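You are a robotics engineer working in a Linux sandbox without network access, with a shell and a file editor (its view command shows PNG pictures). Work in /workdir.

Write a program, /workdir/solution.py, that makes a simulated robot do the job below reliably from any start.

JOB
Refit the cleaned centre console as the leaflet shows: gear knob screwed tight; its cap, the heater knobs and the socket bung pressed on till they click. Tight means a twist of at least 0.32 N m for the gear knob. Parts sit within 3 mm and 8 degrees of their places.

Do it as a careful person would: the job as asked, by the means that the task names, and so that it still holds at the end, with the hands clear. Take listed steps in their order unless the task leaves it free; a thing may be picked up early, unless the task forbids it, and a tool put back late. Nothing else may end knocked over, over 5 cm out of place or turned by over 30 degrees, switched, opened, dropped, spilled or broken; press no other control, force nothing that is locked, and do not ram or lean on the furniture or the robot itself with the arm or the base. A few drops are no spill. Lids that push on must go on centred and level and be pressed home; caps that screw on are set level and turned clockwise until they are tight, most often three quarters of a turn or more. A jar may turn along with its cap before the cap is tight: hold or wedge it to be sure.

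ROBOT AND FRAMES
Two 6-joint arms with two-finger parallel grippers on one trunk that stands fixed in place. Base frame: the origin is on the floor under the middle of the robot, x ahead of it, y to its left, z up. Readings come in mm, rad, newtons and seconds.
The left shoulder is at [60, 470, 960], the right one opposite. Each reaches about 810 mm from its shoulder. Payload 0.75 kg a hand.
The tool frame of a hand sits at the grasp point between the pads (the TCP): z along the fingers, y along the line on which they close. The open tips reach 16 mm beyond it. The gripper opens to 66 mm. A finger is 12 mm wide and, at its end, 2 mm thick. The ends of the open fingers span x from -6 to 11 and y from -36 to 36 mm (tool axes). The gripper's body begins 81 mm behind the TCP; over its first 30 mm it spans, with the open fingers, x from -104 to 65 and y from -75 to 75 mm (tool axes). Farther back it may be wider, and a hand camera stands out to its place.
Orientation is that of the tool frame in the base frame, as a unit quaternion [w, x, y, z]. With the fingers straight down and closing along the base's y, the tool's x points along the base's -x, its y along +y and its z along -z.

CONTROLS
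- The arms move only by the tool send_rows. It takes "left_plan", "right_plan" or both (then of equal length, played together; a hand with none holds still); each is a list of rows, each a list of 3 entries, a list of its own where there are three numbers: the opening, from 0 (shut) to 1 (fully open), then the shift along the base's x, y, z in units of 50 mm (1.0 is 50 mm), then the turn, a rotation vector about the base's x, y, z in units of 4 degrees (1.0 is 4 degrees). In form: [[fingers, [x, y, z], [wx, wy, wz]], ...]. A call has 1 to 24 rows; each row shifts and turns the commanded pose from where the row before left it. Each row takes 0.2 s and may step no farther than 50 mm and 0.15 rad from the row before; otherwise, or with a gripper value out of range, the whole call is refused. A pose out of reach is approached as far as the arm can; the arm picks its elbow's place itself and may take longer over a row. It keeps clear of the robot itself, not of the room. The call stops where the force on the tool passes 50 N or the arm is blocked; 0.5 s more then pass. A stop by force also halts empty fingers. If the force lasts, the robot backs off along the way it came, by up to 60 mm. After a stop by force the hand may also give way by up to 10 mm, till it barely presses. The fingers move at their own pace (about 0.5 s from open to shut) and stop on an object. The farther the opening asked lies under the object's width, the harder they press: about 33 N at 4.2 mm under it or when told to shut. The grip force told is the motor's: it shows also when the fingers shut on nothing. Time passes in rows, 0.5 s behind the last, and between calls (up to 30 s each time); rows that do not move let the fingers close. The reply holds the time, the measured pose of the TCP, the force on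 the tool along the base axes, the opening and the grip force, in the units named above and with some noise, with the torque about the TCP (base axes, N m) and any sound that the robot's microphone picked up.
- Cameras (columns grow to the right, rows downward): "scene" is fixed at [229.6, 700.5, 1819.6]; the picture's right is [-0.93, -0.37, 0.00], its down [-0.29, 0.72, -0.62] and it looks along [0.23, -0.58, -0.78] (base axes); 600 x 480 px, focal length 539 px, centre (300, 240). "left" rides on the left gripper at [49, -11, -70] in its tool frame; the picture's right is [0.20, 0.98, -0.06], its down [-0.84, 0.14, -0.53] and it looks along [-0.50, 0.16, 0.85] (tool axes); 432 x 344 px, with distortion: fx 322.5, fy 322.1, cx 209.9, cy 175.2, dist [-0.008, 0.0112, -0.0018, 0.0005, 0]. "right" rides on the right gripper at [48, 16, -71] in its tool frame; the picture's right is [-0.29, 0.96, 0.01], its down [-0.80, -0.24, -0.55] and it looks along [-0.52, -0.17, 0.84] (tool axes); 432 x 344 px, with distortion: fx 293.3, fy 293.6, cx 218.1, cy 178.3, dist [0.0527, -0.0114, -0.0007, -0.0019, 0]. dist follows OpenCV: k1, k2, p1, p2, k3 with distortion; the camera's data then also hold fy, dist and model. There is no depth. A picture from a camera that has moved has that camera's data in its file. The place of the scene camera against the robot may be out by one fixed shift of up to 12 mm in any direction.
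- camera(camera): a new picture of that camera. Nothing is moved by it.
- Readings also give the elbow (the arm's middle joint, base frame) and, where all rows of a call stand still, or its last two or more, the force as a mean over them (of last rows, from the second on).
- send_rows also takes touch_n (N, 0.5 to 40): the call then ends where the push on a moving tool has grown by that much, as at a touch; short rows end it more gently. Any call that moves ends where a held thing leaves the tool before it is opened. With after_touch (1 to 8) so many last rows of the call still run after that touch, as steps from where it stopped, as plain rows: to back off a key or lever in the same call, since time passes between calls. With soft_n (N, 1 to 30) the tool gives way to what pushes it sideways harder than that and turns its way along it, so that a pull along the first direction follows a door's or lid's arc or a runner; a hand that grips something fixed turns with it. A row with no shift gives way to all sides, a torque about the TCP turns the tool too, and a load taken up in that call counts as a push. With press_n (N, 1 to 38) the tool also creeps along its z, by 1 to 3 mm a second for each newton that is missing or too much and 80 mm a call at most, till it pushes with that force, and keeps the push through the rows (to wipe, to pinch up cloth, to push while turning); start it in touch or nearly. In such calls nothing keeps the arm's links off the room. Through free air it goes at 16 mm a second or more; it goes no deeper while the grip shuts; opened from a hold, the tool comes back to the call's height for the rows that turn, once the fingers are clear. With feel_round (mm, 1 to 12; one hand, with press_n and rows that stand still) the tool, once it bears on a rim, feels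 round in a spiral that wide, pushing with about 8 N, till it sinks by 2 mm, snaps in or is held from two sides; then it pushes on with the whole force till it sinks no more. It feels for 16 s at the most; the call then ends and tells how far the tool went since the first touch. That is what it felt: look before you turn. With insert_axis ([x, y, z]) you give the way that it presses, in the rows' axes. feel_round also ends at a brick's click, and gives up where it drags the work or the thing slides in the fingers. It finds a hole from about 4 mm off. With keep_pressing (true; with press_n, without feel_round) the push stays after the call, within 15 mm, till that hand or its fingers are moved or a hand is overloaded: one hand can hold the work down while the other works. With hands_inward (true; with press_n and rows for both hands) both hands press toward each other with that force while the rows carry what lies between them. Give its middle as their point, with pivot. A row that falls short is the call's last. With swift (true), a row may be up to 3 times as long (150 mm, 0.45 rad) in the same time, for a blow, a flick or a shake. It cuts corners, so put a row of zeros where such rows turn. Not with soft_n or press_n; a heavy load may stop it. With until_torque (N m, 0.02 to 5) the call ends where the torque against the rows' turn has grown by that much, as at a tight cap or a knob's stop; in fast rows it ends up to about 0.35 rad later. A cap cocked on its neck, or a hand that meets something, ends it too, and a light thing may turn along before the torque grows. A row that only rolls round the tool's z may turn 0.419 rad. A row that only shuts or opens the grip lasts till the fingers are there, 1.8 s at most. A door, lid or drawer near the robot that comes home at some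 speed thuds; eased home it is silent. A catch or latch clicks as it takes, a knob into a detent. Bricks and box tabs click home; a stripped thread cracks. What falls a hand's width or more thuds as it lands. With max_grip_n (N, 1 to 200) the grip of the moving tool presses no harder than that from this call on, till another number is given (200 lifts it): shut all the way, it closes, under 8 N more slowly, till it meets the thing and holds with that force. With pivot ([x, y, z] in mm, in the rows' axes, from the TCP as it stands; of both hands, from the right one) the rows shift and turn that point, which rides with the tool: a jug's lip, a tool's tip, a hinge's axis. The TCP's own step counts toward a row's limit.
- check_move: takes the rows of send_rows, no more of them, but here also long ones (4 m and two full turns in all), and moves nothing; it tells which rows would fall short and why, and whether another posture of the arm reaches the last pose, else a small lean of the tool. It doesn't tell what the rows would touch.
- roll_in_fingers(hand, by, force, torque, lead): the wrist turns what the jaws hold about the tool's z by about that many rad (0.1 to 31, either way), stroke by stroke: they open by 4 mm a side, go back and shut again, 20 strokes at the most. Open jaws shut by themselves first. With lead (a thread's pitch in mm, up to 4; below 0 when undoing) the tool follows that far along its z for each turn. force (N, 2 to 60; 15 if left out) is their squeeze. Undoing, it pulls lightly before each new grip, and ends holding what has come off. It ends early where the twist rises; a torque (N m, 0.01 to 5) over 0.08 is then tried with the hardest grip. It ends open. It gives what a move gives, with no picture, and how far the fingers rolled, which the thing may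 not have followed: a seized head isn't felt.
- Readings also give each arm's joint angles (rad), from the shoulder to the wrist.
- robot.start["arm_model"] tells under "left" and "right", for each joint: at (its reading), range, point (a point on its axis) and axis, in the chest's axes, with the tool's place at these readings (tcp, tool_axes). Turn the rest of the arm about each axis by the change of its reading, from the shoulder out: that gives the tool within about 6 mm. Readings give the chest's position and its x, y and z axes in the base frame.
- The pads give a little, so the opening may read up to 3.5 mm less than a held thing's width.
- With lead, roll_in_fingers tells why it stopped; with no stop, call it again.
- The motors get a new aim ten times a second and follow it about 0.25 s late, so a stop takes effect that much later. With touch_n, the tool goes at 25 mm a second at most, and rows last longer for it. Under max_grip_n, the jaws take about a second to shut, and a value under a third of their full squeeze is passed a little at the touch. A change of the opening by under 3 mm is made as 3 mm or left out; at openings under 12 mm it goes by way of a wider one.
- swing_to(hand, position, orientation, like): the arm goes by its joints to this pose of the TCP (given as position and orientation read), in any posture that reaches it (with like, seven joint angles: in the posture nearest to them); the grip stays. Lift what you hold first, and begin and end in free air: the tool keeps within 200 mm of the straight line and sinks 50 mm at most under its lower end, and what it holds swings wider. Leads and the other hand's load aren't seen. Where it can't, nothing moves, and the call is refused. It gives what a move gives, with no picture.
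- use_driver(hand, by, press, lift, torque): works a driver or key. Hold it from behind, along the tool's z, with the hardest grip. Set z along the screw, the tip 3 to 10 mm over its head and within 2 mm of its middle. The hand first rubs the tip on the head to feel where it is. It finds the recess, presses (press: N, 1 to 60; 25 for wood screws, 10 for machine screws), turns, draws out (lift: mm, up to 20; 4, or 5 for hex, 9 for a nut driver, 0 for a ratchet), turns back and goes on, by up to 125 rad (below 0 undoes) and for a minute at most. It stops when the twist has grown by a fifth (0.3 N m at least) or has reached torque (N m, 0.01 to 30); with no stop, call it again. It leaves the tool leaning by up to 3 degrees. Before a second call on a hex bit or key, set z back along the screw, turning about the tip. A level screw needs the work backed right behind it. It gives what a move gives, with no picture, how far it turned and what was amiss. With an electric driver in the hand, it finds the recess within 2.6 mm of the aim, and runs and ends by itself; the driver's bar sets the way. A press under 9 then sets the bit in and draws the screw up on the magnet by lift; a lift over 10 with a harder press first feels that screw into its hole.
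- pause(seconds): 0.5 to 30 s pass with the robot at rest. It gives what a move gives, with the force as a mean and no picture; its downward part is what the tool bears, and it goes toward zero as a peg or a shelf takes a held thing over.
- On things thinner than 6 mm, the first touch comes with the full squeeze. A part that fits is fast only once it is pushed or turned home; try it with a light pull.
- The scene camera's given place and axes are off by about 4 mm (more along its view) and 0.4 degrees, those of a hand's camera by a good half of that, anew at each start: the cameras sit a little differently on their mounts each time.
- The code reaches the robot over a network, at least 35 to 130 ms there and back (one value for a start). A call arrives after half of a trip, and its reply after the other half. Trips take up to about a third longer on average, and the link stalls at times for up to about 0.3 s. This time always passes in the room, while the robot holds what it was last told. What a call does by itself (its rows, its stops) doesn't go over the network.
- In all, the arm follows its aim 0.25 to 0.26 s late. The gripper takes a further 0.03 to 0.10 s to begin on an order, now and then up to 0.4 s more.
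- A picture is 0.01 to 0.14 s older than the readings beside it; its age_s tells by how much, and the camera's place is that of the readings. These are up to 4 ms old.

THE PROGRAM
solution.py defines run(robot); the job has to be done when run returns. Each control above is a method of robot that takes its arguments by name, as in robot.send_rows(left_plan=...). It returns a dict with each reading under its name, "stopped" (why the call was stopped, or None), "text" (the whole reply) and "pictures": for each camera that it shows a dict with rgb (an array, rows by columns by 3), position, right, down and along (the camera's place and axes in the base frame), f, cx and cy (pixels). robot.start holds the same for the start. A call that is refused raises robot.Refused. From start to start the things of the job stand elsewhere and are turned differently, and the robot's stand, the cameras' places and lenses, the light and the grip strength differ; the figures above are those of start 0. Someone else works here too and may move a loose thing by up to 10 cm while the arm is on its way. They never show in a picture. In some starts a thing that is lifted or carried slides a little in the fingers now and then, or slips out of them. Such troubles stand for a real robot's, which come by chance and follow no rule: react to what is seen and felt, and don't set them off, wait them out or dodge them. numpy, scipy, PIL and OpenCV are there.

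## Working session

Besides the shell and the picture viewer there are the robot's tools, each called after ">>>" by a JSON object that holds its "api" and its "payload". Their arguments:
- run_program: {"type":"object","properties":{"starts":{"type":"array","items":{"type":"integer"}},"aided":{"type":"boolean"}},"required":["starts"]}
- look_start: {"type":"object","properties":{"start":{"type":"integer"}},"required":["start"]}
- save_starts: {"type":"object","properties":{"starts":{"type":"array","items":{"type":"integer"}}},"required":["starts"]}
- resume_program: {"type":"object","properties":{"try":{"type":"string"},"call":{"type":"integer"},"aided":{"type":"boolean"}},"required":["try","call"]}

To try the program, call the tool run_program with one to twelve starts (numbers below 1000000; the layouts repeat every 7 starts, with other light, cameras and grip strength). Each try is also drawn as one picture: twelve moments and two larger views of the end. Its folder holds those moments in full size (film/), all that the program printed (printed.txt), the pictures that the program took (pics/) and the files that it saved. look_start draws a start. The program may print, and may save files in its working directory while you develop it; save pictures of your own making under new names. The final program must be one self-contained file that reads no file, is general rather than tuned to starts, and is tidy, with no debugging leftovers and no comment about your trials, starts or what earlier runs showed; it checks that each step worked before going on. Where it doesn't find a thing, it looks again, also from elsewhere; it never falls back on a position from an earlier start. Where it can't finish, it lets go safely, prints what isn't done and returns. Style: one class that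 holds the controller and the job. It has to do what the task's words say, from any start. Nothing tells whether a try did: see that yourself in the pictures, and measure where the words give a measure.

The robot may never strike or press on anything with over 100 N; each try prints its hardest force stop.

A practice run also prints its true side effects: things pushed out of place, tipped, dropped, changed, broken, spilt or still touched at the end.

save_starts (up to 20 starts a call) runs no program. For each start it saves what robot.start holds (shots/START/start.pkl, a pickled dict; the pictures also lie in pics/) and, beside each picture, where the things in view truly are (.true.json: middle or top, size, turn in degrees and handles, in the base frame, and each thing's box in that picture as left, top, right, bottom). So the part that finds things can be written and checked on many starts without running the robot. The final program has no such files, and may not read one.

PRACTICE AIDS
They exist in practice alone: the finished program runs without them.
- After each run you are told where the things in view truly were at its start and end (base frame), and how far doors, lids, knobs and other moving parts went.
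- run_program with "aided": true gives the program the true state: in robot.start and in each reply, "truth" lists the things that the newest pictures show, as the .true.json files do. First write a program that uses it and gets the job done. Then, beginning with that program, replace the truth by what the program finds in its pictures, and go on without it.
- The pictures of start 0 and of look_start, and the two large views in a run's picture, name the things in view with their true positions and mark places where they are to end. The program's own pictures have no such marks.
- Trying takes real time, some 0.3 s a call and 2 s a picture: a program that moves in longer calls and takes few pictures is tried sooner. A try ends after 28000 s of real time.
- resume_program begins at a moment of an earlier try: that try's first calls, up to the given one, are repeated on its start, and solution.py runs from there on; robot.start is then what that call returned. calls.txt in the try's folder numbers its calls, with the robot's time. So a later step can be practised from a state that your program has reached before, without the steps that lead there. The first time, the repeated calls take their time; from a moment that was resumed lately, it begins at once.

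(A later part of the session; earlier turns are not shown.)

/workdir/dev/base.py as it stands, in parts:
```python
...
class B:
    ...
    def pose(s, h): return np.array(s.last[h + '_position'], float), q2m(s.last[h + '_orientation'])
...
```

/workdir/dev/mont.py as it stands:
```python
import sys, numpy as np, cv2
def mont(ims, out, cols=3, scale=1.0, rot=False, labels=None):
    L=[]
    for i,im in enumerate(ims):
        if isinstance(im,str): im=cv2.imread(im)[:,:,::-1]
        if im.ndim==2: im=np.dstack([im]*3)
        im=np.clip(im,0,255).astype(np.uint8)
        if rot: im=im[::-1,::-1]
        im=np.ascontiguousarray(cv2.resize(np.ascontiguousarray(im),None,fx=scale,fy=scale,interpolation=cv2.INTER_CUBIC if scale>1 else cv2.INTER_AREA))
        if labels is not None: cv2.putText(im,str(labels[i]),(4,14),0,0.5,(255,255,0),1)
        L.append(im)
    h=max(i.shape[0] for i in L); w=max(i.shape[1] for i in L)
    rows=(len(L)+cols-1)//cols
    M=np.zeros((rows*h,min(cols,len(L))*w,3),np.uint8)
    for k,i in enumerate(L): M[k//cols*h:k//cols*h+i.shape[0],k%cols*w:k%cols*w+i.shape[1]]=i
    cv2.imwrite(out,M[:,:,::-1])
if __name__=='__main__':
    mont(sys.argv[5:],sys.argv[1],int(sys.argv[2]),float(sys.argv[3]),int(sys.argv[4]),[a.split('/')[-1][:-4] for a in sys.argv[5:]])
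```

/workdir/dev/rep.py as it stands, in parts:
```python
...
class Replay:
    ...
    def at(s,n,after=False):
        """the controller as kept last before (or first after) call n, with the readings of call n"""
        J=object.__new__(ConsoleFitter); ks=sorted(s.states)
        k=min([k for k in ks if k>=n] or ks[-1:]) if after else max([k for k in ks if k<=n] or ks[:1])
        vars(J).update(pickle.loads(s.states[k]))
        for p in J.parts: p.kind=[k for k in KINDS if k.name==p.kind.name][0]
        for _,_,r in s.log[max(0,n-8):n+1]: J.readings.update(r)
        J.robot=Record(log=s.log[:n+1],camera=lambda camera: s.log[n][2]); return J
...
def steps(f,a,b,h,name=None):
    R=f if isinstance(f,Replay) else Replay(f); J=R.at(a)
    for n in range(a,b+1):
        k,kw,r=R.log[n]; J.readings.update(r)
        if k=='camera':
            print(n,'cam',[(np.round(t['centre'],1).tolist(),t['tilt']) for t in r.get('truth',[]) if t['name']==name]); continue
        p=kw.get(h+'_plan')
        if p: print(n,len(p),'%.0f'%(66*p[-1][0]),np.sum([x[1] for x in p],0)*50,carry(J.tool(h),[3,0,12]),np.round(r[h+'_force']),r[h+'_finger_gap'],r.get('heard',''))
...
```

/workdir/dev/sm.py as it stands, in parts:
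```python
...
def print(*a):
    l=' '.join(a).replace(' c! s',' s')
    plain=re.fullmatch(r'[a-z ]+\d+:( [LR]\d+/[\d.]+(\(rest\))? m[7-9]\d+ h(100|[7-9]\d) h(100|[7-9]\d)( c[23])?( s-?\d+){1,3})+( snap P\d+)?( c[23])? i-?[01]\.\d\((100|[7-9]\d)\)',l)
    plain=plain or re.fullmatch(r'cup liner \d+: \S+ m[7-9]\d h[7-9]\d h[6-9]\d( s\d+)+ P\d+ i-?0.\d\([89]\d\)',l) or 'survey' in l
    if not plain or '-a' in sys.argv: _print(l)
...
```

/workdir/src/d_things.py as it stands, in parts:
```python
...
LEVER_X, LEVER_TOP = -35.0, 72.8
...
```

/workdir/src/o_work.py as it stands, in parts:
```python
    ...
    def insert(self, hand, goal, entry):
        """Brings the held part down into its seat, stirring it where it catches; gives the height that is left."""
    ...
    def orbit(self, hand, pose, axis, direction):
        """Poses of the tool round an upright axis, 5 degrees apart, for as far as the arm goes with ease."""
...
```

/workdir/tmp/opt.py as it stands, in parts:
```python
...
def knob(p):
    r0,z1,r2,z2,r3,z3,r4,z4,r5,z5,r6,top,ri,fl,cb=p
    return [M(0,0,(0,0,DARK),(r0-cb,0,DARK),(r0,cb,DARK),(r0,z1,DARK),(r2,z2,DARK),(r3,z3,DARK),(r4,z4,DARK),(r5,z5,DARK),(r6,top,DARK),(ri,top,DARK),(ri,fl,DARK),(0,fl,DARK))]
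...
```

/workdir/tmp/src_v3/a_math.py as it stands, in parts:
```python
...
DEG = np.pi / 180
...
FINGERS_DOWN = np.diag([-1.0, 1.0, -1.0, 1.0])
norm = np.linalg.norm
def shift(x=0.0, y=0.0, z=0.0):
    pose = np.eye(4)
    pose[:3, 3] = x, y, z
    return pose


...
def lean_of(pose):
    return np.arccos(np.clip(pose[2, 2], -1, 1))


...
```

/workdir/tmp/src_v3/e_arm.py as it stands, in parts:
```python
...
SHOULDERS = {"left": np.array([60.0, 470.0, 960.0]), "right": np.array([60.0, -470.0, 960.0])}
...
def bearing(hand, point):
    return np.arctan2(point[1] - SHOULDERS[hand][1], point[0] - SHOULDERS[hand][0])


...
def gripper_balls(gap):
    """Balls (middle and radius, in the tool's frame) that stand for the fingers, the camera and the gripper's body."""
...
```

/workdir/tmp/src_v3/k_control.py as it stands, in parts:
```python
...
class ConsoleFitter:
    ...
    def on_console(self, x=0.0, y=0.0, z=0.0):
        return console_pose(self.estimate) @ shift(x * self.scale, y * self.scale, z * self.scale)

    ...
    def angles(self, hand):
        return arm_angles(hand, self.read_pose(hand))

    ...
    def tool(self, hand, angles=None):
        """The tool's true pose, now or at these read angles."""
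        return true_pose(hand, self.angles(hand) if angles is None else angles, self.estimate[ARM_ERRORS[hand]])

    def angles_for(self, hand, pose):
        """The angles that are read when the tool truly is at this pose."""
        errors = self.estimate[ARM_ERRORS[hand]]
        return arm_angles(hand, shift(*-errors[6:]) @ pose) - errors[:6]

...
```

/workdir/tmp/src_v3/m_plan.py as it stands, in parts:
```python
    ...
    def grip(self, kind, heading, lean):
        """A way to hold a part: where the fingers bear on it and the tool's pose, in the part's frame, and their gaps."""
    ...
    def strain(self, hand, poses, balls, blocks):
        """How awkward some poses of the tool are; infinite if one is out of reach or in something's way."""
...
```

```bash
cd /workdir; cat > tmp/t26.py <<'E'
import sys; sys.path.insert(0,'dev')
from rep import *
R=Replay('028_start26'); J=R.at(795); hand='right'; knob=J.arms[hand].part
axis=J.on_console(LEVER_X)[:3,3]
print(axis, norm((axis-SHOULDERS[hand])[:2]))
for lean in range(0,45,4):
    g=J.grip(knob.kind,bearing(hand,axis),lean*DEG); p=shift(*knob.pose[:3,3])@g.pose
    print(lean,len(J.orbit(hand,p,axis,1)),len(J.orbit(hand,p,axis,-1)),J.strain(hand,[p],gripper_balls(66),J.fixtures),J.angles_for(hand,p).round(2).tolist())
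steps(R,795,808,'right','gear knob')
E
python tmp/t26.py
```

```text
[497.13   9.62 791.91] 648.9337457093321
0 4 5 0.6088126907791532 [0.8, 0.84, 0.7, 0.07, 1.58, -0.04]
4 6 7 0.17360986214578003 [0.8, 0.75, 0.86, 0.07, 1.43, -0.04]
8 8 9 0.07306223270668241 [0.8, 0.68, 0.99, 0.07, 1.3, -0.04]
12 9 10 0.049624931434130715 [0.8, 0.62, 1.1, 0.07, 1.18, -0.04]
16 10 11 0.05355666485466912 [0.8, 0.57, 1.2, 0.08, 1.06, -0.05]
20 10 11 0.07420180297555037 [0.8, 0.52, 1.3, 0.08, 0.94, -0.05]
24 11 12 0.11240911927580974 [0.8, 0.48, 1.38, 0.08, 0.83, -0.05]
28 11 12 0.17510656778971967 [0.8, 0.45, 1.47, 0.08, 0.71, -0.05]
32 12 13 0.27536117774253643 [0.8, 0.42, 1.54, 0.09, 0.6, -0.06]
36 12 13 0.4349431698974787 [0.8, 0.39, 1.61, 0.09, 0.48, -0.06]
40 13 13 0.689303026272126 [0.8, 0.37, 1.68, 0.1, 0.37, -0.07]
44 13 14 1.0959890389114995 [0.8, 0.36, 1.74, 0.12, 0.25, -0.09]
795 1 0 [ 0.   0.  -3.5] [502.58  11.9  878.06] [-6. -8.  4.] 41.0 
796 3 0 [-5.6   4.48 -8.61] [503.2   10.47 877.74] [ -9. -14.   6.] 41.0 
797 2 0 [-0.36  1.02 -0.61] [503.41   9.63 877.78] [ -9. -15.   5.] 41.0 
798 1 0 [ 3.26  2.7  13.5 ] [503.3    9.48 877.92] [-13. -21.  -2.] 41.0 
799 3 66 [0. 0. 0.] [503.9    8.86 880.3 ] [-12. -19.  -0.] 66.0 
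800 7 66 [3.08 0.04 9.11] [499.41   8.32 874.63] [-6. -5.  0.] 66.0 
801 cam [([497.0, 14.0, 878.0], 0)]
802 3 0 [0. 0. 0.] [498.05  11.01 872.6 ] [0. 2. 0.] 39.6 
803 1 0 [-0.21  1.36 -3.11] [496.95   9.76 868.94] [-1. -0.  2.] 39.6 
804 3 66 [0. 0. 0.] [498.36  11.23 865.91] [ 1.  2. -2.] 65.6 
805 1 66 [-0.05  0.06 23.66] [497.64  11.91 873.14] [-0.  1. -4.] 65.6 
806 cam [([497.0, 14.0, 878.0], 0)]
807 3 0 [0. 0. 0.] [498.55  11.16 873.36] [ 0.  2. -1.] 39.8 
808 1 0 [ 1.19  0.42 -2.95] [498.55  11.16 873.26] [0. 1. 0.] 39.8 
```

```bash
cd /workdir; cat > tmp/t26.py <<'E'
import sys; sys.path.insert(0,'dev')
from rep import *
np.set_printoptions(precision=2)
R=Replay('028_start26'); J=R.at(795); hand='right'; knob=J.arms[hand].part
print(J.estimate[15:21]/DEG, J.estimate[21:24])
for n in list(range(779,813)):
    k,kw,r=R.log[n]; J.readings.update(r)
    print(n,k,np.array(J.readings['right_joint angles']),J.angles(hand), lean_of(J.tool(hand)@FINGERS_DOWN)/DEG)
E
python tmp/t26.py
```

```text
[ 0.79  0.58 -0.35 -4.09  1.23  1.57] [-1.1   2.09  0.88]
779 send_rows [ 0.32  1.16  0.    0.72  0.08  0.55 -0.03] [ 0.32  1.16  0.72  0.08  0.54 -0.03] 39.926538249354664
780 send_rows [ 0.32  1.16  0.    0.71  0.08  0.54 -0.03] [ 0.32  1.16  0.72  0.08  0.54 -0.03] 40.15300628026999
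781 send_rows [ 0.31  1.13  0.    0.72  0.09  0.56 -0.04] [ 0.31  1.13  0.73  0.09  0.56 -0.04] 39.707054926041245
782 camera [ 0.31  1.13  0.    0.72  0.09  0.56 -0.04] [ 0.31  1.13  0.73  0.09  0.56 -0.04] 39.707054926041245
783 send_rows [ 0.93  0.73  0.    1.07 -0.46  0.78  0.85] [ 0.93  0.73  1.07 -0.47  0.78  0.85] 40.23216663050687
784 send_rows [ 0.93  0.74  0.    1.09 -0.48  0.76  0.87] [ 0.92  0.74  1.09 -0.48  0.75  0.87] 40.39032558024712
785 camera [ 0.93  0.74  0.    1.09 -0.48  0.76  0.87] [ 0.92  0.74  1.09 -0.48  0.75  0.87] 40.39032558024712
786 send_rows [ 0.8   0.9   0.    0.61  0.07  1.56 -0.01] [ 0.8   0.89  0.61  0.07  1.56 -0.01] 2.6752571889809635
787 camera [ 0.8   0.9   0.    0.61  0.07  1.56 -0.01] [ 0.8   0.89  0.61  0.07  1.56 -0.01] 2.6752571889809635
788 send_rows [ 0.93  0.72  0.    1.07 -0.46  0.78  0.85] [ 0.93  0.72  1.08 -0.46  0.78  0.85] 40.52808138883343
789 send_rows [ 0.93  0.74  0.    1.1  -0.48  0.74  0.87] [ 0.93  0.73  1.1  -0.48  0.74  0.87] 40.57051911565015
790 send_rows [ 0.93  0.74  0.    1.1  -0.48  0.73  0.88] [ 0.93  0.74  1.11 -0.49  0.73  0.88] 40.54527751404305
791 send_rows [ 0.93  0.75  0.    1.1  -0.49  0.73  0.88] [ 0.92  0.75  1.11 -0.49  0.72  0.88] 40.42019532428426
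792 send_rows [ 0.93  0.75  0.    1.11 -0.49  0.72  0.88] [ 0.92  0.75  1.11 -0.49  0.72  0.89] 40.54004057247378
793 send_rows [ 0.93  0.76  0.    1.11 -0.5   0.71  0.89] [ 0.93  0.75  1.12 -0.5   0.71  0.89] 40.540878499596914
794 send_rows [ 0.93  0.76  0.    1.11 -0.49  0.72  0.89] [ 0.93  0.76  1.12 -0.49  0.71  0.89] 40.150206662801416
795 send_rows [ 0.93  0.76  0.    1.11 -0.5   0.71  0.9 ] [ 0.93  0.76  1.12 -0.5   0.71  0.89] 40.13891387746881
796 send_rows [ 0.97  0.87  0.    0.92 -0.59  0.97  1.15] [ 0.97  0.87  0.92 -0.59  0.96  1.16] 40.3065956978581
797 send_rows [ 0.99  0.97  0.    0.72 -0.6   1.16  1.25] [ 0.99  0.97  0.72 -0.61  1.16  1.25] 40.394199224667645
798 send_rows [ 0.99  0.98  0.    0.71 -0.6   1.17  1.25] [ 0.99  0.97  0.71 -0.61  1.16  1.26] 40.40726580327852
799 send_rows [ 0.99  0.98  0.    0.7  -0.61  1.17  1.25] [ 0.99  0.98  0.7  -0.61  1.18  1.25] 40.53541666356916
800 send_rows [ 0.81  1.15  0.    0.25  0.07  1.45 -0.02] [ 0.81  1.14  0.25  0.06  1.44 -0.02] 15.773894594616747
801 camera [ 0.81  1.15  0.    0.25  0.07  1.45 -0.02] [ 0.81  1.14  0.25  0.06  1.44 -0.02] 15.773894594616747
802 send_rows [ 0.81  1.16  0.    0.23  0.07  1.45 -0.03] [ 0.81  1.15  0.25  0.07  1.44 -0.03] 15.934021923787553
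803 send_rows [ 0.81  1.18  0.    0.2   0.07  1.47 -0.03] [ 0.81  1.15  0.25  0.07  1.45 -0.03] 15.30946679846475
804 send_rows [ 0.81  1.18  0.    0.2   0.07  1.46 -0.03] [ 0.81  1.16  0.24  0.07  1.44 -0.03] 15.677879478955166
805 send_rows [ 0.81  1.17  0.    0.2   0.08  1.46 -0.03] [ 0.82  1.13  0.28  0.08  1.43 -0.03] 16.129062298756406
806 camera [ 0.81  1.17  0.    0.2   0.08  1.46 -0.03] [ 0.82  1.13  0.28  0.08  1.43 -0.03] 16.129062298756406
807 send_rows [ 0.81  1.17  0.    0.2   0.07  1.46 -0.03] [ 0.81  1.15  0.25  0.07  1.44 -0.03] 16.09289343513929
808 send_rows [ 0.81  1.17  0.    0.2   0.07  1.46 -0.03] [ 0.81  1.15  0.25  0.07  1.44 -0.03] 16.09268187337953
809 send_rows [ 0.81  1.17  0.    0.2   0.07  1.46 -0.03] [ 0.81  1.14  0.26  0.07  1.43 -0.03] 16.34319147493762
810 send_rows [ 0.81  1.14  0.    0.26  0.07  1.44 -0.03] [ 0.81  1.14  0.26  0.07  1.44 -0.03] 16.419417815743035
811 camera [ 0.81  1.14  0.    0.26  0.07  1.44 -0.03] [ 0.81  1.14  0.26  0.07  1.44 -0.03] 16.419417815743035
812 send_rows [ 0.82  1.14  0.    0.29  0.07  1.41 -0.03] [ 0.82  1.14  0.3   0.07  1.4  -0.03] 15.625913194934869
```

```bash
cd /workdir; awk '/PART gaiter/{p=1} p' runs/028_start27/trace.txt | head -32 | cut -c1-200; echo; awk '/PART coin/{p=1} p' runs/028_start29/trace.txt | head -24 | cut -c1-200
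```

```text
PART gaiter 735 clock 939.7
  route 735 right lean 28 cost 1.8 entry 73.5 [524.1   1.2 766.7] 0.2s
    measure 737 True [ 1.4 -1.8 -0.3  0.2 -0.2  0.5] 0.85 0.85 0.85 0.81 0.30 0.76 seen 0.56 TRUE-est [ 1.7  3.7 -0.1] tilt 0
    creep 747 True 9 0.1 [-0.1 -0.5 -0.3]
    hold 750 True [0.4 0.2 0.4 0.1 0.  0.1] 0.79 0.82 0.81 seen 0.42 gap 23.2/22.9 TRUE-est [2.1 3.  0.2] tilt 0
    hold 753 True [ 0.1 -0.  -0.   0.1  0.1  0. ] 0.85 0.86 0.86 seen 0.42 gap 23.2/22.9 TRUE-est [ 0.8  1.  -0.3] tilt 0
    console 753 False [0. 0. 0.] sup 0.01 n 0 
    console 757 True [0.1 0.1 0. ] sup 0.92 n 168 
    creep 762 True 5 -1.4 [-0.3  0.3  0. ]
    sink 768 6 left 59.4 [2.1 0.2] [3. 6. 2.]
    sink 771 2 left 55.5 [1.4 2.3] [0. 1. 2.]
    sink 778 6 left 33.7 [2.  2.2] [-1. -1. 11.]
    sink 781 2 left 29.5 [0.9 1.9] [-10. -11.  10.]
    insert 782 left 29.3
    hold 784 False [ 0. -0.  0. -0. -0. -0.] 0.30 0.40 0.32 seen 0.43 gap 22.9/22.9 TRUE-est [ 0.8 -1.4  1.7] tilt 19
  SEARCH 787 [524.   -0.5 810.6]
    cand 1 gaiter 3771 0.20 0.19
    cand 5 gaiter 6271 0.25 0.24
    cand 30 gaiter 25107 0.22 0.22
    cand 29 gaiter 25489 0.23 0.21
    cand 30 gaiter 26146 0.25 0.23

PART coin holder 633 clock 837.4
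  route 633 right lean 4 cost 1.0 entry 15.7 [ 555.6 -288.3  758.7] 0.1s
    measure 635 False [0. 0. 0. 0. 0. 0.] 0.32 0.30 0.30 seen 0.78 TRUE-est [-30.3  19.1  -1.8] tilt 0
  SEARCH 635 [ 617.  -521.3  730.6]
    cand 1 coin holder 5173 0.39 0.38
    cand 5 coin holder 7483 0.73 0.53
  found 647 [ 546.6 -482.6  730.1] tilt 0
  route 647 right lean 0 cost 1.3 entry 15.7 [ 555.6 -288.3  758.7] 0.1s
    measure 649 True [-0.6 -0.6 -0.  -0.   0.  -0.1] 0.74 0.69 0.62 seen 0.97 TRUE-est [ 3.5  0.5 -1.2] tilt 0
    creep 655 True 5 0.5 [ 0.1 -0.2 -0. ]
    hold 658 False [-0.  0.  0.  0.  0.  0.] 0.27 0.54 0.42 seen 0.80 gap 0.0/97.3 TRUE-est [  3.6   0.3 -20.8] tilt 0
  route 662 right lean 0 cost 1.3 entry 15.7 [ 555.6 -288.3  758.7] 0.2s
    measure 664 True [-1.5  1.   0.  -0.   0.   0.1] 0.73 0.72 0.58 seen 0.97 TRUE-est [ 3.4  0.6 -1. ] tilt 0
    creep 672 True 7 -2.7 [-1.6 -0.2  0. ]
    hold 675 False [-0.  0.  0.  0.  0.  0.] 0.26 0.45 0.42 seen 0.71 gap 0.0/97.3 TRUE-est [  4.    1.5 -20.7] tilt 0
  route 679 right lean 0 cost 1.3 entry 15.7 [ 555.6 -288.3  758.7] 0.1s
    measure 681 True [-0.8 -0.4 -0.5  0.  -0.1  0.4] 0.69 0.73 0.62 seen 0.97 TRUE-est [4.1 2.  0.6] tilt 0
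    creep 686 True 4 1.0 [-0.6  0.1  0. ]
    hold 689 False [-0.  0.  0.  0.  0.  0.] 0.29 0.47 0.48 seen 0.83 gap 0.0/97.3 TRUE-est [  4.4   2.3 -18.4] tilt 0
  route 693 right lean 0 cost 1.3 entry 15.7 [ 555.6 -288.3  758.7] 0.1s
    measure 695 True [-0.7 -1.1 -0.2  0.  -0.1 -0.7] 0.70 0.71 0.66 seen 0.97 TRUE-est [4.2 2.7 1.4] tilt 0
    creep 704 True 8 -1.6 [ 0.4  0.4 -0. ]
    hold 707 False [-0.  0. -0.  0.  0.  0.] 0.40 0.37 0.42 seen 0.73 gap 0.0/97.3 TRUE-est [  3.3   2.7 -19.6] tilt 0
  route 711 right lean 0 cost 1.3 entry 15.7 [ 555.6 -288.3  758.7] 0.1s
```

```bash
cd /workdir; awk '/PART collar/{p=1} p' runs/028_start34/trace.txt | head -44 | cut -c1-200; python dev/sm.py 028_start34 028_start23 028_start27
```

```text
PART collar 961 clock 1258.4
  route 961 left lean 32 cost 3.9 entry 23.0 [541.6  -2.  817.4] 1.7s
    measure 965 True [-2.1  4.6  0.3  0.1  0.   0. ] 0.79 0.79 0.80 seen 1.00 TRUE-est [-5.5 -4.  -0.5] tilt 0
    creep 976 False 10 3.0 [ 3.3 -0.7  1.4]
  route 980 left lean 32 cost 3.8 entry 23.0 [541.6  -2.  817.4] 1.6s
    measure 982 True [ 0.5 -1.   0.3  0.1  0.   0. ] 0.83 0.83 0.83 seen 1.00 TRUE-est [-4.7 -3.1 -0.8] tilt 0
    creep 993 False 10 3.1 [ 3.  -1.8  0.9]
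  route 996 left lean 32 cost 3.8 entry 23.0 [541.6  -2.  817.4] 1.7s
    measure 998 True [ 0.   0.   0.1  0.  -0.   0. ] 0.82 0.82 0.82 seen 1.00 TRUE-est [-4.8 -3.1 -0.9] tilt 0
    creep 1010 False 11 3.2 [ 2.8 -1.7  0.8]
  route 1013 left lean 32 cost 3.8 entry 23.0 [541.6  -2.  817.4] 1.7s
    measure 1015 True [-1.8 -2.7  0.1  0.1  0.   0. ] 0.84 0.84 0.84 seen 1.00 TRUE-est [-3.6 -2.8 -1. ] tilt 0
    creep 1027 True 11 2.7 [ 3.1 -0.9  1.2]
    hold 1030 True [-3.   0.7  3.  -0.1  2.7 -0. ] 0.40 0.66 0.66 seen 0.80 gap 26.2/26.8 TRUE-est [-2.4 -0.3 -3.5] tilt 1
    hold 1033 True [-0.1  0.1 -0.3 -0.  -0.1 -0. ] 0.64 0.73 0.73 seen 0.82 gap 26.2/26.8 TRUE-est [-0.3 -0.5 -4. ] tilt 3
    console 1033 True [-3.  -6.1 -0.3] sup 0.73 n 364 SLID
    BIAS collar left 32 TRUE-est [ 5.9  3.  -3.7] tilt 3
    creep 1042 True 9 1.8 [ 0.6 -0.4  0. ]
    sink 1044 2 left 26.7 [ 1.2 -1.5] [ 4. -4. 12.]
    insert 1048 left 23.9
    hold 1050 False [ 0. -0.  0. -0.  0. -0.] 0.30 0.36 0.38 seen 0.83 gap 26.0/26.8 TRUE-est [10.8 -4.6 -0.2] tilt 19
  SEARCH 1053 [547.1  -2.7 849.4]
    cand 1 collar 2233 0.36 0.17
    cand 5 collar 5108 0.45 0.35
    cand 27 collar 5528 0.42 0.30
    cand 24 collar 5984 0.43 0.22
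    cand 27 collar 5900 0.45 0.24
== 028_start34
green switch 81: L16/2.0 m93 h87 h87 c2 s3 P38 c9 c4 i0.1(88)
blue switch 135: L16/2.3 m85 h85 h91 s12 s3 h86 s18 h87 creep!183 s19 s12 s2 P40 i0.1(93)
red switch 211: L8/1.6 m86 h89 h82 s13 s3 P40 c4 i0.3(95)
white switch 326: L0/0.4(rest) m85 h75 h94~3 s1 R20/1.9 m97 h95 h92 s-0 c3 i0.7(100)
socket bung 464: L12/1.2 m87 h90~2 h85 c2 s5 P40 c5 i0.8(95) s9 snap P16 i-0.4(95)
heater knob 533: L8/1.0 m93 h82 h89 s2 P41 i0.8(95) s9 snap P26 i0.3(93)
heater knob 601: L0/0.8 m91 h85 h94~3 s0 snap P29 i-0.4(92)
gaiter 776: R28/1.9 m80 h70 h83 s2 P24 c3 i2.4(55)/t5 P31 iinf(66)@848/t5 R28/2.0 m87/t5 h67/t4 h83 s54 s48 s2 P34 iinf(59)@916/t5 R28/2.0 m86/t5 h68/t4 h83 s-1 i0.3(85)
collar 961: L32/3.9 m80 creep!976 L32/3.8 m83 creep!993 L32/3.8 m82 creep!1010 L32/3.8 m84 h66~3 h73 c7 s27 h38!1050/t19 SEARCH1053
== 028_start23
white switch 76: L46/5.4 m90 h90 h82~4 s1 c3 i0.5(99)
yellow switch 243: L0/0.3(rest) m88 h98 h97 s-1 R20/2.0 m95 h93 h93 s4 h70~4 creep!319 s17 h86~4/t4 s16 i0.6(99)
heater knob 423: L28/3.2 m89 h92 h92 creep!446 s2 snap P27 i1.0(95)
gaiter 615: R36/2.7 m87 h67 h63 s62 s59 s53 s5 s-1 i0.1(78)
collar 675: L44/6.3 m86 h84~4 h82 s-0 i-0.2(74)
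gear knob 714: R40/3.0 m80 h76 h76 s-1 screw738 ................................ i0.6(86)
knob cap 1081: R36/5.5 m95 h81 h77 s5 h78 s1 snap P27 i0.3(90)
== 028_start27
socket bung 396: L12/1.2 m86 h88 h83 s10 P38 i1.5(94) s6 snap P39 i-0.5(94)
heater knob 509: L0/0.7 m89 h91 h92 s2 P43 i0.7(91) s5 snap P33 i-0.2(90)
coin holder 661: R12/1.4 m80 h86 h89 s-1 c5 iinf(87)@702 R12/2.5 m92 h92 h93 s-1 i-0.2(93)
gaiter 735: R28/1.8 m85 h82 h86 s59 s56 s34 s30 h40!784/t19 SEARCH787
```

```bash
cd /workdir; cat > tmp/t34.py <<'E'
import sys; sys.path.insert(0,'dev')
from rep import *
R=Replay('028_start34')
steps(R,1015,1050,'left','gaiter collar')
for n in (916,961,965,1015,1030,1033):
    for m in range(n,n-6,-1):
        t=[t for t in R.log[m][2].get('truth',[]) if t['name']=='centre console']
        if t: print(n,t[0]['centre'],t[0]['yaw'],R.at(n).estimate[30:34]/[1,1,1,DEG]); break
E
python tmp/t34.py; cat dev/mont.py; python - <<'E'
import sys; sys.path.insert(0,'/workdir/dev')
import cv2,numpy as np
ims=[cv2.imread(f'/workdir/runs/028_start34/o{n}.jpg') for n in ('1015m','1030h','1033h','1050h')]
cv2.imwrite('/workdir/tmp/a.jpg',np.vstack([np.hstack(ims[:2]),np.hstack(ims[2:])]))
E
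```

```text
1015 cam [([666.0, 383.0, 735.0], 0)]
1016 3 41 [ 15.76  19.04 -25.16] [659.47 375.52 761.99] [-14.   4.   3.] 40.9 
1017 1 41 [ 2.56  1.92 -5.08] [662.12 376.43 756.21] [-14.   3.   4.] 40.9 
1018 1 41 [ 2.39  2.51 -4.92] [664.11 378.98 751.04] [-14.   3.   4.] 40.9 
1019 1 41 [ 2.77  2.16 -4.88] [666.89 380.47 745.87] [-13.   4.   5.] 40.9 
1020 1 41 [ 1.98  1.94 -3.57] [669.66 381.25 743.13] [-15.   3.   5.] 40.9 
1021 1 41 [ 0.3   1.44 -1.92] [670.48 380.98 743.07] [-14.   3.   6.] 40.9 
1022 1 41 [-0.2   1.57 -1.87] [671.4  381.15 743.17] [-14.   2.   6.] 40.9 
1023 1 41 [-0.76  1.44 -1.92] [671.89 381.74 743.24] [-16.   2.   9.] 40.9 
1024 1 41 [-1.04  1.07 -1.94] [672.19 381.62 743.26] [-7. -1.  8.] 40.7 
1025 1 41 [-1.24  1.12 -1.92] [672.28 381.9  743.24] [-12.   2.   8.] 40.9 
1026 1 41 [-1.3   0.95 -1.9 ] [672.18 381.84 743.33] [-14.   1.  10.] 41.2 
1027 1 41 [-1.24  0.97 -1.93] [672.15 381.91 743.42] [-11.   2.  11.] 41.2 
1028 3 0 [0. 0. 0.] [672.53 380.73 743.43] [-11.   0.   9.] 26.2 
1029 2 0 [  8.01 -11.95  45.71] [672.05 382.57 761.99] [15. -4. -5.] 26.2 
1030 cam [([666.0, 383.0, 754.0], 1)]
1031 21 0 [-128.83 -386.46   93.71] [545.54  -4.42 875.12] [ 2. -0.  3.] 26.2 
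1032 2 0 [ -0.86   0.   -13.77] [544.92  -4.48 861.  ] [ 3. -2.  3.] 26.2 
1033 cam [([544.0, -1.0, 852.0], 3)]
1034 1 0 [ 3.3  -0.46 -3.71] [546.76  -4.57 854.35] [-5.  6.  2.] 26.2 
1035 1 0 [ 2.15 -0.45 -0.26] [549.68  -6.25 856.41] [ 2. -2.  3.] 26.2 
1036 1 0 [ 0.26  0.57 -2.9 ] [550.71  -5.74 854.29] [ 5. -4.  5.] 26.2 
1037 1 0 [-0.4   0.24 -1.84] [551.21  -6.1  853.85] [-2.  2.  4.] 26.2 
1038 1 0 [-0.73  0.47 -2.09] [550.91  -5.77 853.62] [ 6. -5.  4.] 26.2 
1039 1 0 [-0.53  0.27 -1.89] [550.81  -5.56 853.61] [-7.  7.  5.] 26.2 
1040 1 0 [-0.46  0.14 -1.8 ] [550.71  -5.65 853.59] [-8.  7.  5.] 26.2 
1041 1 0 [-0.4   0.19 -1.78] [550.61  -5.63 853.57] [ 4. -3.  7.] 26.2 
1042 1 0 [-0.32  0.19 -1.75] [550.71  -5.75 853.6 ] [ 3. -3.  8.] 26.2 
1043 1 0 [-0.34  0.22 -3.76] [551.3   -6.75 853.21] [-3.  3.  7.] 26.2 
1044 1 0 [-0.71  0.75 -4.16] [551.2   -6.75 852.99] [ 4. -4. 12.] 26.2 
1045 9 0 [ 0. -0.  0.] [551.8   -7.39 851.84] [ 6. -5. 10.] 26.0 
1046 9 0 [ 0. -0.  0.] [551.28  -7.59 851.61] [ 2. -2. 10.] 26.0 
1047 9 0 [ 0. -0.  0.] [551.07  -8.72 851.35] [ 4. -4. 10.] 26.0 
1048 9 0 [ 0.  0. -0.] [551.15  -9.7  850.23] [10. -9.  6.] 26.0 
1049 2 0 [ 9.29 -0.99 32.02] [549.    -5.49 858.53] [-14.  13.  -1.] 26.0 
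1050 cam [([547.0, -1.0, 853.0], 19)]
916 [553.0, -31.0, 785.0] -70.0 [551.46 -33.27 773.15 -70.14]
961 [554.0, -31.0, 785.0] -70.0 [552.52 -32.49 772.9  -70.29]
965 [554.0, -31.0, 785.0] -70.0 [552.52 -32.49 772.9  -70.29]
1015 [554.0, -31.0, 785.0] -70.0 [552.52 -32.49 772.9  -70.29]
1030 [554.0, -31.0, 785.0] -70.0 [552.52 -32.49 772.9  -70.29]
1033 [554.0, -31.0, 785.0] -70.0 [552.52 -32.49 772.9  -70.29]
import sys, numpy as np, cv2
def mont(ims, out, cols=3, scale=1.0, rot=False, labels=None):
    L=[]
    for i,im in enumerate(ims):
        if isinstance(im,str): im=cv2.imread(im)[:,:,::-1]
        if im.ndim==2: im=np.dstack([im]*3)
        im=np.clip(im,0,255).astype(np.uint8)
        if rot: im=im[::-1,::-1]
        im=np.ascontiguousarray(cv2.resize(np.ascontiguousarray(im),None,fx=scale,fy=scale,interpolation=cv2.INTER_CUBIC if scale>1 else cv2.INTER_AREA))
        if labels is not None: cv2.putText(im,str(labels[i]),(4,14),0,0.5,(255,255,0),1)
        L.append(im)
    h=max(i.shape[0] for i in L); w=max(i.shape[1] for i in L)
    rows=(len(L)+cols-1)//cols
    M=np.zeros((rows*h,min(cols,len(L))*w,3),np.uint8)
    for k,i in enumerate(L): M[k//cols*h:k//cols*h+i.shape[0],k%cols*w:k%cols*w+i.shape[1]]=i
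    cv2.imwrite(out,M[:,:,::-1])
if __name__=='__main__':
    mont(sys.argv[5:],sys.argv[1],int(sys.argv[2]),float(sys.argv[3]),int(sys.argv[4]),[a.split('/')[-1][:-4] for a in sys.argv[5:]])
```

View /workdir/tmp/a.jpg

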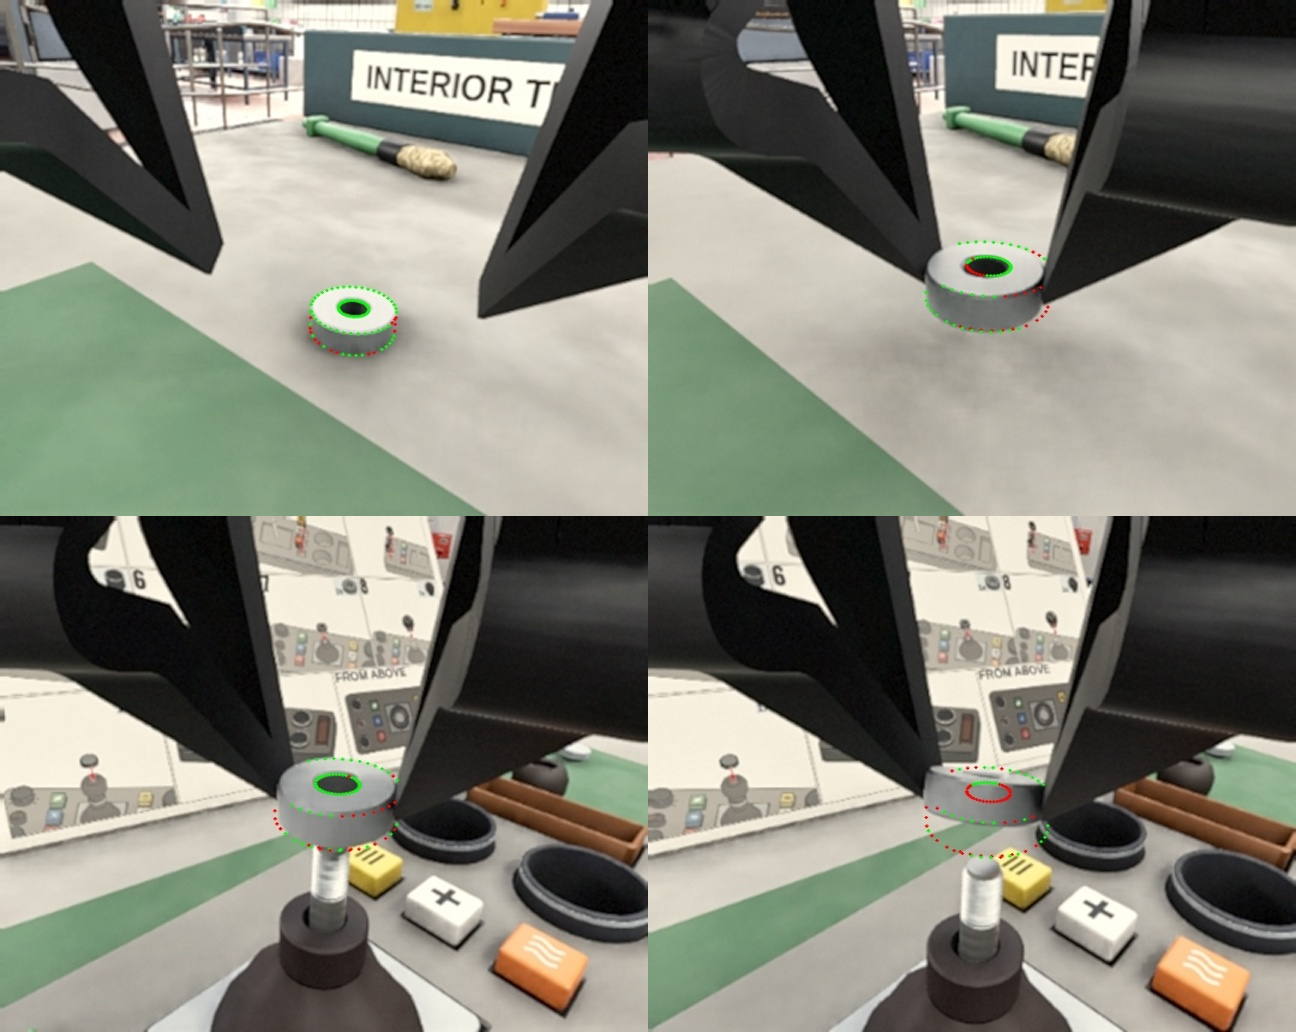

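```bash
cd /workdir; grep -n -E "PART|route|console|hold|inspect" runs/028_start34/trace.txt | sed -E 's/(\[[^]]*\]) ([01]\.[0-9][0-9] )+seen [0-9.]+//; s/gap [0-9./]+//' | cut -c1-130 | head -120
```

```text
1:    console 5 True [-4.7 -6.3  8.1] sup 0.96 n 711 
2:    console 7 True [-3.4 -2.7  7.9] sup 0.95 n 235 
3:    console 9 True [-5.   1.2  0.2] sup 0.94 n 407 SLID
4:    console 11 True [ 2.5 -1.2 -1. ] sup 0.94 n 495 
5:    console 14 True [ 5.6 11.2 -3.6] sup 0.97 n 367 
6:    console 16 True [ 0.8 -0.8  2.7] sup 0.98 n 291 
7:    console 18 True [ 0.4 -0.   0.4] sup 0.98 n 156 
8:    console 20 True [0.3 1.1 0.3] sup 0.97 n 335 
12:    cand 27 coin holder 31453 0.79 0.64
30:   coin holder False [ 569.6 -413.9  732. ] -46 [63 39 27]
35:PART green switch 81 clock 193.4
36:  route 81 left lean 16 cost 2.0 entry 13.0 [531.   78.8 760.5] 0.4s
39:    hold 93 True   TRUE-est [-1.6  2.4  1.3] tilt 0
40:    hold 96 True   TRUE-est [-0.9  2.9 -2.1] tilt 1
41:    console 96 True [-1.5  0.2 -0.7] sup 0.93 n 216 
47:    console 131 True [-5.3 -7.1 -0.1] sup 0.92 n 419 SLID
48:    console 135 True [ 3.4 -1.4 -0.1] sup 0.97 n 208 SLID
49:    inspect 135 0.1 [ 3.6 -1.   0.4] lean 0 0.80 0.80 0.59 0.61 0.88 0.55 seen 1.00 TRUE-est [-0.3  5.1 -0.5] tilt 0
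50:PART blue switch 135 clock 265.5
51:  route 135 left lean 16 cost 2.3 entry 13.0 [505.4  65.7 760.2] 0.1s
54:    hold 146 True   TRUE-est [-1.7  0.3  0.6] tilt 1
55:    hold 149 True   TRUE-est [ 0.4 -0.1 -1.3] tilt 2
56:    console 149 True [ 1.1  0.2 -0.3] sup 0.94 n 166 
62:    hold 165 True   TRUE-est [-3.4  0.1  0.2] tilt 1
67:    hold 178 True   TRUE-est [-3.7  0.2  0.2] tilt 1
75:    console 211 True [-0.   0.4  0.1] sup 0.93 n 273 
76:    inspect 211 0.1 [0.1 0.1 0.1] lean 0 0.90 0.93 0.92 0.92 0.92 0.77 seen 1.00 TRUE-est [ 0.3  0.8 -0.2] tilt 0
77:PART red switch 211 clock 358.2
78:  route 211 left lean 8 cost 1.6 entry 12.9 [468.3  52.6 760.5] 0.1s
81:    hold 222 True   TRUE-est [-0.3  2.4 -0.2] tilt 0
82:    hold 225 True   TRUE-est [ 2.2  1.4 -1.6] tilt 1
83:    console 225 True [-0.1  0.5  0.1] sup 0.90 n 168 
90:    console 256 True [-2.  -3.1  0. ] sup 0.92 n 303 SLID
91:    inspect 256 0.3 [0.2 0.2 0.3] lean 0 0.86 0.87 0.95 0.95 0.95 0.94 seen 1.00 TRUE-est [-0.3  1.1 -0.4] tilt 0
92:PART yellow switch 256 clock 413.0
93:  route 256 left lean 0 cost 0.3 entry 0.0 [360.   40.  731.7] 3.3s
96:    hold 270 True   TRUE-est [-2.5  4.6  2.5] tilt 0
97:    hold 273 True   TRUE-est [-1.8  4.6 -0.4] tilt 1
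101:  route 292 right lean 28 cost 2.8 entry 13.0 [592.6 -56.5 760.4] 0.0s
104:    hold 307 True   TRUE-est [ 0.9  1.5 -1.2] tilt 0
105:    hold 310 True   TRUE-est [-0.1  4.   1.1] tilt 1
106:    console 310 True [-3.1  0.9 -0.1] sup 0.98 n 76 
111:    console 326 True [ 0.2 -1.5  0.2] sup 0.96 n 130 
112:    inspect 326 0.8 [-0.6  0.8  0.8] lean 1 0.90 0.98 0.78 0.78 0.99 0.78 seen 1.00 TRUE-est [ 0.6 -0.7 -0.9] tilt 0
113:PART white switch 326 clock 500.6
114:  route 326 left lean 0 cost 0.4 entry 0.0 [360.   40.  731.5] 3.9s
117:    hold 340 True   TRUE-est [ 0.8  1.6 -0.4] tilt 0
118:    hold 343 True   TRUE-est [-0.6  0.8 -1. ] tilt 1
122:  route 365 right lean 20 cost 1.9 entry 12.9 [555.6 -69.6 760.2] 0.0s
125:    hold 379 True   TRUE-est [ 1.2 -0.4 -1.4] tilt 0
126:    hold 382 True   TRUE-est [-0.3 -0.3 -0.2] tilt 0
127:    console 382 True [-0.  -0.1 -0.1] sup 0.93 n 115 
132:    console 398 True [-0.2 -2.8 -0.1] sup 0.95 n 195 SLID
133:    inspect 398 0.7 [-0.2  0.1  0.7] lean 0 1.00 0.94 0.99 0.99 0.99 0.84 seen 1.00 TRUE-est [ 0.1  0.  -0.8] tilt 0
134:PART orange switch 398 clock 594.0
135:  route 398 left lean 0 cost 0.2 entry 0.0 [360.   40.  731.7] 5.1s
138:    hold 413 True   TRUE-est [0.5 3.7 1.7] tilt 0
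139:    hold 416 True   TRUE-est [-1.   1.9 -0.7] tilt 1
143:  route 433 right lean 12 cost 1.3 entry 12.9 [521.9 -81.8 760.3] 0.0s
146:    hold 447 True   TRUE-est [ 1.6  1.  -0.4] tilt 0
147:    hold 450 True   TRUE-est [0.2 0.8 1.2] tilt 1
148:    console 450 True [-0.2  0.7  0. ] sup 0.95 n 164 
153:    console 464 True [-0.1 -0.4 -0. ] sup 0.95 n 272 
154:    inspect 464 0.4 [0.3 0.8 0.4] lean 0 0.99 0.87 0.99 0.99 0.98 0.63 seen 1.00 TRUE-est [-0.6  0.1 -0.5] tilt 0
155:PART socket bung 464 clock 681.5
156:  route 464 left lean 12 cost 1.2 entry 14.2 [491.7 113.3 759.2] 0.2s
159:    hold 477 True   TRUE-est [-2.8 -0.9  0.7] tilt 0
160:    hold 480 True   
161:    console 480 True [-0.4 -2.   0.2] sup 0.92 n 224 
166:    console 513 True [-4.7  1.6  0.1] sup 0.88 n 437 SLID
167:    inspect 513 0.8 [0.1 0.  0.8] lean 1 0.95 0.95 0.93 0.93 0.93 0.33 seen 1.00 
172:    console 533 True [ 0.2 -0.  -0. ] sup 0.87 n 405 
173:    inspect 533 -0.4 [-0.2  0.1 -0.4] lean 0 0.95 0.95 0.95 0.95 0.95 0.40 seen 1.00 
174:PART heater knob 533 clock 767.1
175:  route 533 left lean 8 cost 1.0 entry 10.2 [537.5 125.5 773.1] 0.2s
178:    hold 546 True   TRUE-est [ 5.5 -1.2  0.6] tilt 0
179:    hold 549 True   TRUE-est [ 1.3  0.4 -1.2] tilt 1
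180:    console 549 True [ 0.3 -0.5 -0. ] sup 0.92 n 213 
186:    console 577 True [-0.2 -0.4  0. ] sup 0.94 n 280 
187:    inspect 577 0.8 [0.4 1.2 0.8] lean 0 0.95 0.95 0.94 0.94 0.94 0.58 seen 1.00 TRUE-est [-1.8  1.3  1. ] tilt 0
192:    console 601 True [-0.3 -0.3  0. ] sup 0.94 n 311 
193:    inspect 601 0.3 [0.7 0.8 0.3] lean 0 0.93 0.93 0.92 0.92 0.92 0.50 seen 1.00 TRUE-est [-2.5  1.7  0.5] tilt 0
194:PART heater knob 601 clock 840.9
195:  route 601 left lean 0 cost 0.8 entry 10.2 [451.9  93.  773.5] 0.2s
198:    hold 615 True   TRUE-est [-0.7  0.7  1.5] tilt 1
199:    hold 618 True   TRUE-est [-1.8  1.9  1.1] tilt 3
200:    console 618 True [-0.5  0.   0.1] sup 0.95 n 188 
207:    console 640 True [ 0.2 -0.1 -0. ] sup 0.91 n 464 
208:    inspect 640 -0.4 [-0.2  0.5 -0.4] lean 0 0.73 0.92 0.92 0.92 0.92 0.65 seen 1.00 TRUE-est [-1.5  0.1  1.2] tilt 0
209:PART cup liner 640 clock 882.8
210:  route 640 right lean 24 cost 3.3 entry 33.3 [ 616.1 -115.4  739.8] 0.6s
213:    hold 653 True   TRUE-est [0.2 1.4 1.6] tilt 0
214:    hold 656 True   TRUE-est [0.7 0.3 0.2] tilt 1
215:    console 656 True [-0.5  0.4 -0. ] sup 0.94 n 54 
221:    console 689 True [ 0.2 -0.2 -0. ] sup 0.93 n 95 
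222:    inspect 689 -0.2 [-0.4  0.3 -0.2] lean 0 0.54 0.54 0.84 0.84 0.85 0.42 seen 1.00 TRUE-est [ 0.3 -1.4  0.6] tilt 0
223:PART cup liner 689 clock 954.5
224:  route 689 right lean 4 cost 1.8 entry 33.3 [ 549.7 -140.1  739.8] 0.4s
227:    hold 705 True   TRUE-est [-1.2 -0.5  0.9] tilt 1
228:    hold 708 True   TRUE-est [-0.6 -0.6 -0.3] tilt 0
229:    console 708 True [-0.  -0.2 -0.1] sup 0.90 n 134 
236:    console 744 True [ 0.2 -0.2 -0. ] sup 0.92 n 256 
237:    inspect 744 0.1 [-0.4  0.2  0.1] lean 0 0.55 0.75 0.94 0.93 0.94 0.43 seen 1.00 TRUE-est [-0.1 -1.3  0.3] tilt 0
238:PART coin holder 744 clock 1024.2
239:  route 744 right lean 12 cost 1.5 entry 14.8 [ 603.6 -183.9  758.5] 0.0s
242:    hold 756 True   TRUE-est [1.1 1.5 0.5] tilt 0
243:    hold 759 True   TRUE-est [ 2.  -1.5  1.4] tilt 1
244:    console 759 False [0. 0. 0.] sup 0.64 n 14 
245:    console 763 True [0.2 0.1 0.1] sup 0.87 n 264 
249:    console 776 True [-0.1 -0.3 -0. ] sup 0.89 n 101 
250:    inspect 776 0.1 [0.6 1.  0.1] lean 0 0.89 0.89 0.78 0.89 0.89 0.82 seen 0.90 TRUE-est [ 0.4 -0.9 -0.7] tilt 0
251:PART gaiter 776 clock 1064.3
252:  route 776 right lean 28 cost 1.9 entry 72.9 [537.7  -6.3 767.8] 0.2s
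255:    hold 787 True   TRUE-est [0.4 0.2 1. ] tilt 0
256:    hold 790 True   TRUE-est [ 1.2 -0.3  0.5] tilt 0
257:    console 790 True [ 0.1  0.1 -0. ] sup 0.94 n 53 
263:    console 821 True [ 2.6 -2.2  0.1] sup 0.91 n 252 SLID
264:    inspect 821 2.4 [0.5 3.1 2.4] lean 5 0.38 0.40 0.54 0.55 0.52 0.55 seen 0.82 TRUE-est [0.6 1.  1.3] tilt 5
267:    console 848 True [ 0.2 -0.8  0. ] sup 0.88 n 246 
268:    inspect 848 inf [0.  4.2 2.2] lean 5 0.66 0.39 0.51 0.58 0.61 0.51 seen 0.84 TRUE-est [-0.4  0.1  1.5] tilt 5
```

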